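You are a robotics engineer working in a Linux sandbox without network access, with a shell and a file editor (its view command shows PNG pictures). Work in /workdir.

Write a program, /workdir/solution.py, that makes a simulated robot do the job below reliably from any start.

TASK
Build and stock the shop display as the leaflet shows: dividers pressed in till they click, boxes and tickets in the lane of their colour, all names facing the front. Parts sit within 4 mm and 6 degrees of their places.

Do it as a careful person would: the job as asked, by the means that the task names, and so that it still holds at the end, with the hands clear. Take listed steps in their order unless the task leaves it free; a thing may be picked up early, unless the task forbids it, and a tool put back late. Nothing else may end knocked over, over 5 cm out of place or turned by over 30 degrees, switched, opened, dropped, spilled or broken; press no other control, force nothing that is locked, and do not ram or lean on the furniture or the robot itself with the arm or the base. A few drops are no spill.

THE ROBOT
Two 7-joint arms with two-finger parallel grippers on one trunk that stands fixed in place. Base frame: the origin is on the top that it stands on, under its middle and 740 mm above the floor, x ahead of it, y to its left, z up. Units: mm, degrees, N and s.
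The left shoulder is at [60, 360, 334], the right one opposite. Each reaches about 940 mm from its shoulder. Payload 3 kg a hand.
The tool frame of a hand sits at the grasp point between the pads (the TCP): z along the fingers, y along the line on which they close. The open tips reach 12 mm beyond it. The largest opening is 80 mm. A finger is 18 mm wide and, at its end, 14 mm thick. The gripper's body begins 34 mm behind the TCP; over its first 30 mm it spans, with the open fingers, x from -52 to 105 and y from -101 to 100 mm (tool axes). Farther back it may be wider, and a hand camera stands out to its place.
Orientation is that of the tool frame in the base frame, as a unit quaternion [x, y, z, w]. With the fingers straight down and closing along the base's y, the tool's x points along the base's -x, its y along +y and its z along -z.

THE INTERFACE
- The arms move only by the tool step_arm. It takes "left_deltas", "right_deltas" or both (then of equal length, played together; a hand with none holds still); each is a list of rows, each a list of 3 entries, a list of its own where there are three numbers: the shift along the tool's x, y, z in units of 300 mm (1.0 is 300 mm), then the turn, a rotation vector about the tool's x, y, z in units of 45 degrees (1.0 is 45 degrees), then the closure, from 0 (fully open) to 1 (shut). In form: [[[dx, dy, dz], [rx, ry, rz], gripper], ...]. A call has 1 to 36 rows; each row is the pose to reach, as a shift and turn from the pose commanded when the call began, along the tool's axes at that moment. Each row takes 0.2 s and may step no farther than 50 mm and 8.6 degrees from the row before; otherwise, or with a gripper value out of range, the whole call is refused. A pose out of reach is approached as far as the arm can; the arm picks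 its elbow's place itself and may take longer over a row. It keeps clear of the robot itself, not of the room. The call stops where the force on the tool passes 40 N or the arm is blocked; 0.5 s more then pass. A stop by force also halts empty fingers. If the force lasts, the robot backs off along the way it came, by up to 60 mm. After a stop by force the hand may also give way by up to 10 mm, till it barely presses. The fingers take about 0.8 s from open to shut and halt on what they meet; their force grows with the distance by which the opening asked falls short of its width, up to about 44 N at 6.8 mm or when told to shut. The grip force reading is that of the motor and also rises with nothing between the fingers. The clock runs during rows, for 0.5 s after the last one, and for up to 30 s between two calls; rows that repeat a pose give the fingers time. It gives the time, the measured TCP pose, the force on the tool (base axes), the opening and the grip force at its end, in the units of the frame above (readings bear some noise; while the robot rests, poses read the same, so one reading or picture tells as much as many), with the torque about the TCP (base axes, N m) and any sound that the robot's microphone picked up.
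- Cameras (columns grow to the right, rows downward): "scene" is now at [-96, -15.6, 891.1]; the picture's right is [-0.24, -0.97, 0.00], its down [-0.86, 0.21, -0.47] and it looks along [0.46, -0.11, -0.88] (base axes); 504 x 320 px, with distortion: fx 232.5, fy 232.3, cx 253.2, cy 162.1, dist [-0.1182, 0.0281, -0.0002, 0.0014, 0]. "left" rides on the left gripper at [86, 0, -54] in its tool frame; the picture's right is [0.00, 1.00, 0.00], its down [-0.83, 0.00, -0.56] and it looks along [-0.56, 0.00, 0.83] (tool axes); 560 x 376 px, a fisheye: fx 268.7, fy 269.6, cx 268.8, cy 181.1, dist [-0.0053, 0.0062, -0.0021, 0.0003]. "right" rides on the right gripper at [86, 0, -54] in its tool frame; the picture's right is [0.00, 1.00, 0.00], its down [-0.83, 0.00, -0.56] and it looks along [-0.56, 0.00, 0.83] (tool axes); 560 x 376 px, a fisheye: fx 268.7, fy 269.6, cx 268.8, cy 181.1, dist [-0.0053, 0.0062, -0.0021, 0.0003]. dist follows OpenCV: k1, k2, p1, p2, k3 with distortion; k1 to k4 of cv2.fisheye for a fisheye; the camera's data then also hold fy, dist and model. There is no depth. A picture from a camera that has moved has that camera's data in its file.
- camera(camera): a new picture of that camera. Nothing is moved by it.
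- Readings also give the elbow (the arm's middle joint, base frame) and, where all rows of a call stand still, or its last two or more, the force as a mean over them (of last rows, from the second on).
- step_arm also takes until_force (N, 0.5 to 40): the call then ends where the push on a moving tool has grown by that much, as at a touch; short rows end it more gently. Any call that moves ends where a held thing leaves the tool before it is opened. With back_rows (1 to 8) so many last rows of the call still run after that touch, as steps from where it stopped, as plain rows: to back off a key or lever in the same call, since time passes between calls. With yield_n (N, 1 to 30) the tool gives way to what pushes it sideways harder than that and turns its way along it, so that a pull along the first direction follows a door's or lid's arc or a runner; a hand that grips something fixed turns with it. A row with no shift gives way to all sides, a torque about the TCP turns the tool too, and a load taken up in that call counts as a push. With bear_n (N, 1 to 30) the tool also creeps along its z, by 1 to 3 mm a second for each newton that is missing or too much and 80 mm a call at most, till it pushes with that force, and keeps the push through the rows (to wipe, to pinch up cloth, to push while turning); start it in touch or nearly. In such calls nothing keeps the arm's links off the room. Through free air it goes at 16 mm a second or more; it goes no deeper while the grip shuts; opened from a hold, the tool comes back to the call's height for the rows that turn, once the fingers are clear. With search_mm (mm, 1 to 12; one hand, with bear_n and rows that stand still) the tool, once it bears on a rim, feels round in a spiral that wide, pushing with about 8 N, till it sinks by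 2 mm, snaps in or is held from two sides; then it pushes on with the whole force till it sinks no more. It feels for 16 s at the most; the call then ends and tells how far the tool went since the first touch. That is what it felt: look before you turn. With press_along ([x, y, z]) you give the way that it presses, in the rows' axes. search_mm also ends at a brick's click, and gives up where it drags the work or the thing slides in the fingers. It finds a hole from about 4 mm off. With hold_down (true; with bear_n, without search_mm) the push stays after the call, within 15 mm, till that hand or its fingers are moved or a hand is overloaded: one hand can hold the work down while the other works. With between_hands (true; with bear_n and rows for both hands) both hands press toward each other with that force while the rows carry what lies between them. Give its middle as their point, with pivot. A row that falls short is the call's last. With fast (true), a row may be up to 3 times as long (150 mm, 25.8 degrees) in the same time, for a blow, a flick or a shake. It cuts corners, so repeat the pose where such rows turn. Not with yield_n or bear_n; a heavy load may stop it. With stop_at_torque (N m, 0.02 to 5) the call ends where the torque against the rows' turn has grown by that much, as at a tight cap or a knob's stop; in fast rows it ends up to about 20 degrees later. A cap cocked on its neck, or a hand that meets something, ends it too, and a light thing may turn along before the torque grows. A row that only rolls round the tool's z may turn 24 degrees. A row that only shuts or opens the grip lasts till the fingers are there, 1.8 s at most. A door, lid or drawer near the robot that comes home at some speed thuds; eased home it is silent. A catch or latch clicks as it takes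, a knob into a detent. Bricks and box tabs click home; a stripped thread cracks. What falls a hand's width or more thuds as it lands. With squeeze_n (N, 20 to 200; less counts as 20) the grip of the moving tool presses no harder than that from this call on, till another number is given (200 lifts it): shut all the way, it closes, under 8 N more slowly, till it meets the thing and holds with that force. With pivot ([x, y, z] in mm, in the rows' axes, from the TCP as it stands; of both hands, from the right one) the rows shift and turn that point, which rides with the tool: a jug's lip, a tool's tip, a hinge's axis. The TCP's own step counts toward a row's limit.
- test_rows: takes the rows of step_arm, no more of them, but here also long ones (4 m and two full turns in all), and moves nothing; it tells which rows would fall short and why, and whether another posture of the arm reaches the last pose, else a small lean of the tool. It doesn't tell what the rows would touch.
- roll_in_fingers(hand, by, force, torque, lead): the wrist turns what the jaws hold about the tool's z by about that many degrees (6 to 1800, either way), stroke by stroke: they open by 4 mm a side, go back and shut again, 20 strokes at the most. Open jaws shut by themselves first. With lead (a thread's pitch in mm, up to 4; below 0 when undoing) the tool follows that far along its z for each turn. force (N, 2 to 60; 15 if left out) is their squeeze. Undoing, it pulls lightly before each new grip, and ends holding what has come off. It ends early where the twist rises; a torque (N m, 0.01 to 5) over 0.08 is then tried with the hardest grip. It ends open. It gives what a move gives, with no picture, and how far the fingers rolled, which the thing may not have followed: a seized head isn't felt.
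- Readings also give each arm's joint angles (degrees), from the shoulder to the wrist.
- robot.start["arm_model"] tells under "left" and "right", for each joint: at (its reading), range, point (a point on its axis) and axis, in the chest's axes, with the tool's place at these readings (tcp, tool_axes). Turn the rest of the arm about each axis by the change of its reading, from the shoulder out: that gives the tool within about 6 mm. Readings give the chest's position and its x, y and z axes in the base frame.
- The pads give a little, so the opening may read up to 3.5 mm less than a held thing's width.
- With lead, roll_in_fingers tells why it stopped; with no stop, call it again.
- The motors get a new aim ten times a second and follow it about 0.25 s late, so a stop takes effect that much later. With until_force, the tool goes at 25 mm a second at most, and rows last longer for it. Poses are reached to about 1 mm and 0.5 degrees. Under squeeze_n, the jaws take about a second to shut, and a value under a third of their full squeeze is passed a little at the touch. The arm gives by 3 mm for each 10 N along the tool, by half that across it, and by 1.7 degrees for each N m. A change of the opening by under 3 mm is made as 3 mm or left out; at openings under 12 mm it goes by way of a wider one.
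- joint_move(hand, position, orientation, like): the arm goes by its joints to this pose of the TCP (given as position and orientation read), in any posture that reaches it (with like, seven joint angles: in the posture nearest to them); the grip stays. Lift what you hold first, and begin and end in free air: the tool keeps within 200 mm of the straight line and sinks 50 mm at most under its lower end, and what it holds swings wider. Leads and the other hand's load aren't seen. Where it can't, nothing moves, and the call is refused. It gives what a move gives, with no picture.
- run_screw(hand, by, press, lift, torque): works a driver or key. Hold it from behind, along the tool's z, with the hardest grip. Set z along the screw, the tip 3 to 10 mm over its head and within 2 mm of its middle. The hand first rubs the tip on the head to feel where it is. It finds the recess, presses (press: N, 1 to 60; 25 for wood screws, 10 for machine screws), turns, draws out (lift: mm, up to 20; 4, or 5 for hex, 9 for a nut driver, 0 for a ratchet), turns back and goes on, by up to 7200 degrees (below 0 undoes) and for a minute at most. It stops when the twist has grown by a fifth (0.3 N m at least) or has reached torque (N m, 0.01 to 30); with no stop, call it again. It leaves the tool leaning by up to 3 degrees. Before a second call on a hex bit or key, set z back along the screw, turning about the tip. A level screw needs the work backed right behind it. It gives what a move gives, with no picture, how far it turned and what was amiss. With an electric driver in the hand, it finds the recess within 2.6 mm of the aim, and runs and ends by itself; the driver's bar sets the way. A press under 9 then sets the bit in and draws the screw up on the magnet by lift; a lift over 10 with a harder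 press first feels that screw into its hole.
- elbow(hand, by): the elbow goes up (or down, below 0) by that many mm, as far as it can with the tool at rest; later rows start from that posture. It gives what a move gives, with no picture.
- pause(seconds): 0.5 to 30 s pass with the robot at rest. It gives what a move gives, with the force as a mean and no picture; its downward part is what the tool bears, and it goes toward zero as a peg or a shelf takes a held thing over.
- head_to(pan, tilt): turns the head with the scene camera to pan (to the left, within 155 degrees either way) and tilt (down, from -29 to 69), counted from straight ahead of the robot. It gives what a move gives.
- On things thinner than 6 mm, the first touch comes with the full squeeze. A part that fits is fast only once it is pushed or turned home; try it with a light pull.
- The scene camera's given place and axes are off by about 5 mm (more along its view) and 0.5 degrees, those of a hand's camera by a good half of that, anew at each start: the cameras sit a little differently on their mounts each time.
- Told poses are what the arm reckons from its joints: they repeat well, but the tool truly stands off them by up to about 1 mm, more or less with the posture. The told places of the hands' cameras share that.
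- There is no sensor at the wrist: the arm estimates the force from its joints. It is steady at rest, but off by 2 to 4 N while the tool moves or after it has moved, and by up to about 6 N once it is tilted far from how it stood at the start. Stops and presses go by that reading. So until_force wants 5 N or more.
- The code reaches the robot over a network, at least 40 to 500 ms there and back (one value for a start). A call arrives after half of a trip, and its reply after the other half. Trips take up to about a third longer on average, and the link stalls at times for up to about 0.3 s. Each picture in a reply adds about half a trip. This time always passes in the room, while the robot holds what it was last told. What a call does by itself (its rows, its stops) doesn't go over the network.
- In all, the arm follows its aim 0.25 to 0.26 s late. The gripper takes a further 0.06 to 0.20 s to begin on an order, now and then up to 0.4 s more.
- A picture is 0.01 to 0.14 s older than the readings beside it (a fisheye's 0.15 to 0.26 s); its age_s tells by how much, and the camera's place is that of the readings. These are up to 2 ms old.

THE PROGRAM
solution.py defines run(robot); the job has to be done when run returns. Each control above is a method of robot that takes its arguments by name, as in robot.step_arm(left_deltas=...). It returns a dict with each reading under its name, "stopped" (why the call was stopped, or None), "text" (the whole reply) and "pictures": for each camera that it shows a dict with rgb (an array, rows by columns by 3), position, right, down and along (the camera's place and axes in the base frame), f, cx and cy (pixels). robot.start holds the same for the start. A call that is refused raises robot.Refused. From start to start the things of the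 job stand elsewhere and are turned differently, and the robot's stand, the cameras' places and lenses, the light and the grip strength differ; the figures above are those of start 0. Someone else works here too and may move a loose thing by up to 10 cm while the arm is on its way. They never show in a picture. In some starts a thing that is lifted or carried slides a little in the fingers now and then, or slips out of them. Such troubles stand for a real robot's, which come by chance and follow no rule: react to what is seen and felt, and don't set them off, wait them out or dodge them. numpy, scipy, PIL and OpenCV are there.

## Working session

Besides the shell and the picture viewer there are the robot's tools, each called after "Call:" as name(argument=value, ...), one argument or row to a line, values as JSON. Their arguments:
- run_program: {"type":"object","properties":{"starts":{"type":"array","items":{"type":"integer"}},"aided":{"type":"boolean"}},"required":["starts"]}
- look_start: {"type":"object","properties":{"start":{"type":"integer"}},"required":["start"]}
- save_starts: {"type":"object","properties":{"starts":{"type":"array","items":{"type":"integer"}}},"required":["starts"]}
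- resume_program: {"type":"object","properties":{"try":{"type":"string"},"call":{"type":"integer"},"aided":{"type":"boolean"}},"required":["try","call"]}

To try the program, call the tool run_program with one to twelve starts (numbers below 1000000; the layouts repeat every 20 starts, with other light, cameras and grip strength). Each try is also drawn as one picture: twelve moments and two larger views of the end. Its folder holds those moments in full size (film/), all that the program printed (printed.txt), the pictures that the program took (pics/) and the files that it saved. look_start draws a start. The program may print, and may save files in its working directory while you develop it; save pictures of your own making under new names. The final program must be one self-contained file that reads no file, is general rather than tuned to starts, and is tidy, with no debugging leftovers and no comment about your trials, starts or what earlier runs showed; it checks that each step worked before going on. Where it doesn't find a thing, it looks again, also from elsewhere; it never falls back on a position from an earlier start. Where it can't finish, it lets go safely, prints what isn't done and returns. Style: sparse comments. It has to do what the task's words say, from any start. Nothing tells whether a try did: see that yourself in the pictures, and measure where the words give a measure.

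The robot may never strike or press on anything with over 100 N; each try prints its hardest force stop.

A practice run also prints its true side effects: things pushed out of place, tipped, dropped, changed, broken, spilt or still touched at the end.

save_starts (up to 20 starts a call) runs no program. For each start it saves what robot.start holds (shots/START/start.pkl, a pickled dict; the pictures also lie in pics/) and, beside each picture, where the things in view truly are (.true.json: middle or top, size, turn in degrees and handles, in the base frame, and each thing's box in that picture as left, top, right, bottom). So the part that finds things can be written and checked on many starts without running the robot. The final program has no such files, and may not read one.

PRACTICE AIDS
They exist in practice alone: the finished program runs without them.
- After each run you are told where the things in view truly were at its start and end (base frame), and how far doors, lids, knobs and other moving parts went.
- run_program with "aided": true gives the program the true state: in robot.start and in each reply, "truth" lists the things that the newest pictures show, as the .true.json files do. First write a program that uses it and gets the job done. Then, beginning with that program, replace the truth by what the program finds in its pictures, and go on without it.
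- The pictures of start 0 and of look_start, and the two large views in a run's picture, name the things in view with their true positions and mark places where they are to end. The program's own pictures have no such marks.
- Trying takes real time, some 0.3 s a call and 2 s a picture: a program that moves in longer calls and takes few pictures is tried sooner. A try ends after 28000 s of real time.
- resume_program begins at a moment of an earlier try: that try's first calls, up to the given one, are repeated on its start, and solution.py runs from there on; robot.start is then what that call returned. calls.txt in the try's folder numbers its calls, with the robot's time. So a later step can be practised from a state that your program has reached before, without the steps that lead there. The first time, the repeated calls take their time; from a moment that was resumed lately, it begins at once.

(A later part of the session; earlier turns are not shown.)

```bash
cd /workdir && ls && wc -l src/* && cat dev/build.sh && cat /tmp/drops.py
```

```text
__pycache__
dev
pics
runs
shots
solution.py
src
start0
  260 src/a_geometry.py
  487 src/b_vision.py
  165 src/c_arm.py
  344 src/d_plan.py
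  596 src/e_job.py
   97 src/zz_dev.py
 1949 total
#!/bin/bash
# build.sh [final]
cd /workdir
if [ "$1" = final ]; then cat src/[a-y]_*.py > solution.py; else cat src/[a-y]_*.py $1 src/zz_dev.py > solution.py; fi
python -m py_compile solution.py && wc -l solution.py
_DROPS = {'box': 6, 'ticket': 3}
```

```bash
cd /workdir && cat src/a_geometry.py src/c_arm.py
```

```text
"""Builds and stocks the shop display: dividers, rail, boxes, back panel, tickets."""
from collections import Counter
from contextlib import suppress
from dataclasses import dataclass, replace
from functools import lru_cache
from itertools import islice, pairwise, product

import cv2
import numpy as np
from scipy.ndimage import gaussian_filter1d
from scipy.spatial.transform import Rotation

X, Y, Z = np.eye(3)
DOWN = np.diag([-1.0, 1.0, -1.0])


class Trouble(Exception):
    """A step did not work; the caller looks again and retries."""


class Blocked(Trouble):
    """The arm cannot get there."""


class Misfit(Trouble):
    """A part does not fit where the base is thought to be."""


# ---------------------------------------------------------------- geometry

def rot(v):
    return cv2.Rodrigues(np.radians(np.asarray(v, float)))[0]


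def rotvec(R):
    return Rotation.from_matrix(R[:3, :3]).as_rotvec(degrees=True)


def pose(t=(0, 0, 0), R=np.eye(3)):
    T = np.eye(4)
    T[:3, :3], T[:3, 3] = R, t
    return T


def inv(T):
    return pose(-T[:3, :3].T @ T[:3, 3], T[:3, :3].T)


def carry(T, points):
    return np.asarray(points, float) @ T[:3, :3].T + T[:3, 3]


def shifted(T, d):
    return pose(T[:3, 3] + d, T[:3, :3])


def at_height(T, z):
    return shifted(T, Z * (z - T[2, 3]))


def backed(T, distance):
    return shifted(T, -distance * T[:3, 2])


def raised(tool, distance):
    """The tool, drawn up along the plane of its pads."""
    return shifted(tool, distance * unit(Z - tool[2, 1] * tool[:3, 1]))


def twist(v, about=np.zeros(3)):
    """Shift by v[:3] and turn by v[3:] about a point."""
    R = rot(v[3:])
    return pose(about + v[:3] - R @ about, R)


def unit(v):
    return v / (np.linalg.norm(v, axis=-1, keepdims=True) + 1e-9)


def cross(a, b):
    return np.array([a[1] * b[2] - a[2] * b[1], a[2] * b[0] - a[0] * b[2], a[0] * b[1] - a[1] * b[0]])


def angle(a, b):
    return np.degrees(np.arccos(np.clip(unit(a) @ unit(b), -1, 1)))


def heading(T):
    return np.degrees(np.arctan2(-T[0, 1], T[1, 1]))


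def skew(T, frame):
    """How far T is from standing square to the frame, whichever way round."""
    return (heading(T) - heading(frame) + 90) % 180 - 90


def grid(*axes):
    return np.stack(np.meshgrid(*axes, indexing='ij'), -1).reshape(-1, len(axes))


def spread(lo, hi, step):
    return np.linspace(lo, hi, max(2, int(np.ceil((hi - lo) / step)) + 1))


class Prism:
    """A convex, anticlockwise (x, z) outline drawn out along y."""

    def __init__(self, outline, y0, y1):
        y0, y1 = sorted((y0, y1))
        p = np.array(outline, float)
        n = len(p)
        self.corners = np.array([(x, y, z) for y in (y0, y1) for x, z in p])
        side = np.roll(p, -1, 0) - p
        self.normals = np.r_[unit(np.c_[side[:, 1], np.zeros(n), -side[:, 0]]), [-Y, Y]]
        self.offsets = np.r_[(self.normals[:n] * self.corners[:n]).sum(1), -y0, y1]
        self.edges = [e for i in range(n) for e in (
            (i, (i + 1) % n, i, n), (n + i, n + (i + 1) % n, i, n + 1), (i, n + i, i, (i - 1) % n))]


def block(x0, x1, y0, y1, z0, z1):
    (x0, x1), (z0, z1) = sorted((x0, x1)), sorted((z0, z1))
    return Prism([(x0, z0), (x1, z0), (x1, z1), (x0, z1)], y0, y1)


def drum(radius, y0, y1, middle=(0, 0)):
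    turns = np.arange(16) * np.pi / 8
    return Prism(radius * np.c_[np.cos(turns), np.sin(turns)] + middle, y0, y1)


class Shape:
    """A union of prisms, with sample points on its edges."""

    def __init__(self, prisms, step=None):
        self.prisms = prisms
        corners = np.concatenate([p.corners for p in prisms])
        self.lo, self.hi = corners.min(0), corners.max(0)
        self.middle, self.radius = (self.lo + self.hi) / 2, np.linalg.norm(self.hi - self.lo) / 2
        self.corners = grid(*zip(self.lo, self.hi))
        if step:
            self.sample_edges(step)

    def distance(self, points):
        return np.min([(points @ p.normals.T - p.offsets).max(-1) for p in self.prisms], 0)

    def sample_edges(self, step):
        rows = []
        for p in self.prisms:
            for a, b, f, g in p.edges:
                a, b = p.corners[a], p.corners[b]
                n = max(2, int(np.linalg.norm(b - a) / step))
                rows += [(a + (b - a) * (k + 0.5) / n, unit(b - a), p.normals[f], p.normals[g])
                         for k in range(n)]
        at, along, f, g = np.array(rows).transpose(1, 0, 2)
        t = (np.arange(24) + 0.5) * np.pi / 12
        ring = np.cos(t)[:, None, None] * f + np.sin(t)[:, None, None] * np.cross(along, f)
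        buried = (self.distance(at + 0.2 * ring) < 0).sum(0)
        keep = (buried != 12) & (buried < 24)
        self.at, self.along, self.faces = at[keep], along[keep], np.stack([f, g])[:, keep]
        self.convex = buried[keep] < 12

    def hides(self, eye, points):
        d = points - eye
        near = 1 - 0.4 / np.linalg.norm(d, axis=1)
        hidden = np.zeros(len(points), bool)
        if not (np.linalg.norm(np.cross(unit(d), self.middle - eye), axis=1) < self.radius).any():
            return hidden
        for p in self.prisms:
            rate = d @ p.normals.T + 1e-9
            t = (p.offsets - 0.05 - p.normals @ eye) / rate
            enter = np.where(rate < 0, t, -np.inf).max(1)
            leave = np.where(rate > 0, t, np.inf).min(1)
            hidden |= (enter < leave) & (enter < near) & (leave > 0)
        return hidden


# The kit. A part's x runs to its back, y to the left, z up from its foot.
LANES = {'teal': 54.0, 'orange': 0.0, 'purple': -54.0}
SLOTS = (81.0, 27.0, -27.0, -81.0)
KIT = {('panel', 'panel'): 1, **{('box', c): 2 for c in LANES}, **{('ticket', c): 1 for c in LANES},
       ('divider', 'divider'): 4, ('rail', 'rail'): 1}
BOARD = 9.0


def notched(height):
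    cuts = [-91] + [y + s * 2.5 for y in sorted(SLOTS) for s in (-1, 1)] + [91]
    return [block(-2, 2, -91, 91, 14.3, height)] + [
        block(-2, 2, a, b, 0, 14.3) for a, b in zip(cuts[::2], cuts[1::2])]


def lane(y):
    return [block(-39.2, -6.2, y - 23.6, y + 23.6, 9, 21), block(-6.2, 39.2, y - 24.5, y + 24.5, 9, 44.4),
            block(-6.2, 1.6, y - 21.6, y + 21.6, 44.4, 50)]


BASE = Shape(
    [block(-62, 62, -96, 96, 0, 9)] + [b for y in LANES.values() for b in lane(y)]
    + [block(-39.2, 39.2, s * 84.6, s * 91, 9, 21) for s in (1, -1)]
    + [block(s * 53, s * 58, y - 2.8, y + 2.8, 9, 17) for s in (1, -1) for y in SLOTS], 4)
LABEL = block(-133, -113, -82, 82, -1, 0)
DIVIDER = Shape(
    [Prism([(-39.5, 0), (39.5, 0), (39.5, 60), (34.6, 66), (-35.8, 41.8), (-39.5, 35.5)], -2, 2),
     block(-44.5, -39.5, -2, 2, 0, 14), block(39.5, 44.5, -2, 2, 0, 14),
     block(-52, -44.5, -2, 2, 0, 25.2), block(44.5, 52, -2, 2, 0, 38.5)], 2)
RAIL = Shape(notched(34) + [b for y in LANES.values() for b in (
    block(-9, -6, y - 23.5, y + 23.5, 0, 14), block(-6, -2, y - 23.5, y + 23.5, 0, 3))], 2.5)
FRAMED_RAIL = Shape(RAIL.prisms + [block(x, x + 3, -95, 95, 0, 4) for x in (-13, 3)]
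                    + [block(-10, 3, y, y + 3, 0, 4) for y in (-95, 92)], 2.5)
PANEL = Shape(notched(152), 3)
BOX = Shape([block(-12.75, 12.75, -22.75, 22.75, 0, 71.8)], 2)
TICKET = Shape([block(-1.5, 1.5, -20, 20, 0, 38)], 1.5)
SHAPES = {
    'base': BASE, 'divider': DIVIDER, 'rail': RAIL, 'panel': PANEL, 'box': BOX, 'ticket': TICKET,
    'divider holder': Shape([block(a * 22, a * 38, b * 3, b * 7.4, 0, 14) for a in (1, -1) for b in (1, -1)], 2),
    'ticket holder': Shape([block(a * 2.4, a * 6.5, -18.6, 18.6, 0, 11.7) for a in (1, -1)], 1.5),
    'panel holder': Shape([block(a * 3, a * 8, b * 46, b * 64, 0, 14) for a in (1, -1) for b in (1, -1)], 2),
    # The kit's board and the shop's furniture, seen from the base.
    'board': Shape([block(-140, 140, -400, 400, -9, -1)], 10),
    'furniture': Shape([Prism([(149, -9), (400, -9), (400, 265), (349, 265)], 60, 600),
                        drum(59, -640, -50, (310, 78)), block(243, 380, -75, -5, -9, -4),
                        Prism([(248, -9), (372, -9), (328, 98), (292, 98)], -55, -25),
                        block(-400, 600, -700, -640, -9, 900)], 15),
    'column': Shape([drum(106, 0, 480)], 40),
    'unseen': Shape([block(-150, 150, 140, 440, 0, 75), block(-150, 150, -440, -140, 0, 70),
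                     block(85, 130, -440, -165, 0, 155)], 20),
    'pole': Shape([block(-60, 65, -60, 60, 0, 900)], 20)}

# The hand, in the tool's frame.
BODY = [(-19, 19, 101, -64, -34), (-25, 25, 101, -100, -64), (-52, -19, 25, -82, -42), (74, 105, 16, -86, -47),
        (25, 74, 8, -98, -68), (-45, 45, 45, -220, -100)]
MOUNT = pose((86.2, 0, -54.5), np.array([[0, -0.8269, -0.5624], [1, 0, 0], [0, -0.5624, 0.8269]]))


def fingers(opening, grow=0.0):
    return [block(-x - grow, x + grow, s * (opening / 2 + y0 - grow), s * (opening / 2 + y1 + grow),
                  z0 - grow, z1 + grow)
            for s in (1, -1) for x, y0, y1, z0, z1 in (
                (9, 0, 14, -6, 12), (10, 6, 21, -14, -6), (10.5, 8, 27, -34, -14))]


@lru_cache(None)
def hand(opening):
    body = [block(x0 - 3, x1 + 3, -y - 3, y + 3, z0, z1 + 3) for x0, x1, y, z0, z1 in BODY]
    return Shape(body + fingers(opening), 6)


def hand_turn(yaw, tilt=0.0):
    """Fingers down, turned by yaw; a positive tilt lifts the camera's side."""
    return rot(Z * yaw) @ rot(Y * tilt) @ DOWN


def fingertip(R, way):
    """From the TCP to the point of the shut fingertips that leads along that way."""
    return R @ (9 * np.clip(20 * R[:, 0] @ way, -1, 1), 0, 12)


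def aimed(target, yaw, down, distance):
    """The tool pose whose camera looks at the target."""
    R = hand_turn(yaw, down - 55.8)
    return pose(np.asarray(target) - R @ (distance * MOUNT[:3, 2] + MOUNT[:3, 3]), R)



# ---------------------------------------------------------------- arms

UPPER_ARM, FOREARM, FLANGE = 327, 393, 207


class Arm:
    def __init__(self, robot, name):
        self.robot, self.name = robot, name
        self.side = 1 if name == 'left' else -1
        self.shoulder = np.array([60.0, 360 * self.side, 334])
        self.home = self.aloft(135 if name == 'left' else 0)
        self.limit = -215 if name == 'left' else -360
        self.mount_error, self.wood, self.base = np.eye(4), None, None
        self.load, self.hold, self.width, self.origin = None, None, 0, None
        self.heard = ''
        self.read(robot.start)
        self.aim = self.tool
        self.asked = min(self.opening, 80.0)

    def read(self, reply):
        name = self.name
        self.tool = pose(reply[name + '_position'], Rotation.from_quat(reply[name + '_orientation']).as_matrix())
        self.force = np.array(reply[name + '_contact_force'])
        self.opening, self.sag = reply[name + '_grip_width'], abs(reply[name + '_joint angles'][2])
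        self.heard += ' '.join(line for line in reply['text'].split('\n') if line.startswith('heard'))

    def bearing(self, T):
        x, y, _ = backed(T, FLANGE)[:3, 3] - self.shoulder
        return np.degrees(np.arctan2(y, x))

    def split(self, T):
        """The tool's lean, its turn, and the turn's distance from the middle of the wrist's range."""
        axis = cross(-Z, T[:3, 2])
        lean = unit(axis) * np.degrees(np.arctan2(np.linalg.norm(axis), -T[2, 2]))
        middle = self.bearing(T) - 45 * self.side
        off = (heading(rot(-lean) @ T[:3, :3]) - middle + 180) % 360 - 180
        return lean, middle + off, off

    def stretch(self, T):
        flange = backed(T, FLANGE)[:3, 3] - self.shoulder
        out = unit(flange * (1, 1, 0))
        return np.linalg.norm(flange - 88 * unit(out - (out @ T[:3, 2]) * T[:3, 2]))

    def roll(self, T):
        """How far the last joint is from the middle of its range, with the elbow straight up."""
        flange = backed(T, FLANGE)[:3, 3] - self.shoulder
        hinge = unit(cross(Z, flange))
        for _ in range(3):
            wrist = flange - 88 * cross(T[:3, 2], hinge)
            far = np.clip(np.linalg.norm(wrist), 100, 715)
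            dip = 12 + np.degrees(np.arccos((far ** 2 + FOREARM ** 2 - UPPER_ARM ** 2) / (2 * far * FOREARM)))
            hinge = unit(cross(rot(dip * unit(cross(Z, wrist))) @ wrist, T[:3, 2]))
        rough = self.split(T)[2]
        roll = np.degrees(np.arctan2(-hinge @ T[:3, 0], hinge @ T[:3, 1])) + 45 * self.side
        return max(abs(rough), abs(rough + (roll - rough + 180) % 360 - 180))

    def reaches(self, T):
        return (T[2, 2] < -0.25 and T[1, 3] * self.side > self.limit and 220 < self.stretch(T) < 705
                and self.roll(T) < 155)

    def strain(self, T):
        return max(0, self.roll(T) - 125) / 20 + self.stretch(T) / 400

    def outward(self, T):
        """The pose, moved away from the shoulder if the elbow cannot fold that far."""
        for _ in range(30):
            if self.stretch(T) > 220:
                break
            T = shifted(T, 6 * unit((T[:3, 3] - self.shoulder) * (1, 1, 0)))
        return T

    def aloft(self, bearing, off=0.0):
        """An upright pose at the shoulder's height, in that direction from it."""
        return pose(self.shoulder + rot(Z * bearing) @ (430, 0, -14), hand_turn(bearing - 45 * self.side + off))

    def above(self, T):
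        """The pose aloft that is nearest to T and clear of the wall."""
        bearing = np.clip(self.bearing(T), -60 if self.side > 0 else -20, 60)
        return self.aloft(bearing, np.clip(self.split(T)[2], -140, 140))

    def line(self, A, B, step=35.0, turn=7.5):
        (lean0, yaw0, _), (lean1, yaw1, _) = self.split(A), self.split(B)
        d = B[:3, 3] - A[:3, 3]
        n = int(np.ceil(max(1, np.linalg.norm(d) / step,
                            np.hypot(np.linalg.norm(lean1 - lean0), yaw1 - yaw0) / turn)))
        return [pose(A[:3, 3] + d * t, rot(lean0 + (lean1 - lean0) * t) @ hand_turn(yaw0 + (yaw1 - yaw0) * t))
                for t in np.arange(1, n + 1) / n]

    def through(self, goals, step=35.0, turn=7.5):
        return [T for A, B in pairwise([self.aim, *goals]) for T in self.line(A, B, step, turn)]

    def rows(self, path):
        back, rows, turn = inv(self.aim), [], np.zeros(3)
        for D in (back @ T for T in path):
            v = rotvec(D)
            turn = min(v, v - 360 * unit(v), key=lambda w: np.linalg.norm(w - turn))
            rows.append([list(D[:3, 3] / 300), list(turn / 45), float(1 - self.asked / 80)])
        return {self.name + '_deltas': rows}

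    def manages(self, goals):
        """Asks the robot whether the arm gets through these poses."""
        path = self.through(goals, 200, 45)
        try:
            return 'short' not in self.robot.test_rows(**self.rows(path))['text']
        except self.robot.Refused:
            return False

    def play(self, path, touching=False, **options):
        """Runs through the poses; True if the guard on the force ended the move."""
        while path:
            back = inv(self.aim)
            n = next((k for k, T in enumerate(path[:36]) if np.linalg.norm(rotvec(back @ T)) > 165), 36)
            part, path = path[:n], path[n:]
            reply = self.robot.step_arm(**self.rows(part), **options)
            self.read(reply)
            start, self.aim = self.aim, part[-1]
            miss = self.tool[:3, 3] - self.aim[:3, 3]
            lean = rotvec(self.tool @ inv(self.aim))
            if reply['stopped']:
                self.aim = self.tool
                if 'until_force' in options and 'the force on the tool' in reply['stopped']:
                    return True
                raise (Blocked if 'blocked' in reply['stopped'] else Trouble)(reply['stopped'].split(';')[0])
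            if touching:
                if 'out of reach' in reply['text']:
                    self.aim = self.tool
                    break
                continue
            if np.linalg.norm(miss) > 5 or np.linalg.norm(lean) > 3:
                self.aim = self.tool
                raise Blocked(f'the {self.name} arm fell short')
            # Rows count from the commanded pose, which is only known through the readings.
            gain = min(1.0, 0.4 + np.linalg.norm(self.aim[:3, 3] - start[:3, 3]) / 300)
            self.aim = pose(self.aim[:3, 3] + gain * miss, rot(0.3 * lean) @ self.aim[:3, :3])
        return False

    def move(self, *goals, step=35.0, **options):
        return self.play(self.through([T for goal in goals for T in (goal, goal)], step), **options)

    def swing(self, T):
        """Goes by the joints, into the posture with the elbow straight up."""
        if abs(self.bearing(T) - self.bearing(self.aim)) > 105:
            self.swing(self.aloft((self.bearing(T) + self.bearing(self.aim)) / 2))
        like = [-self.side * self.bearing(T), 0, 0, 140, 0, 45, self.side * self.split(T)[2] - 45]
        try:
            reply = self.robot.joint_move(hand=self.name, position=list(T[:3, 3]), like=like,
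                                          orientation=list(Rotation.from_matrix(T[:3, :3]).as_quat()))
        except self.robot.Refused:
            raise Blocked(f'the {self.name} arm cannot swing round') from None
        self.read(reply)
        self.aim = self.tool if reply['stopped'] else T
        if reply['stopped']:
            raise Blocked(reply['stopped'].split(';')[0])

    def grip(self, opening, **options):
        self.asked = opening
        self.play([self.aim] * 2, touching=True, **options)

    def holds(self):
        return self.opening > max(self.width - 4, 1.5)

    def look(self):
        return View(self.robot.camera(camera=self.name)['pictures'][self.name], self)
```

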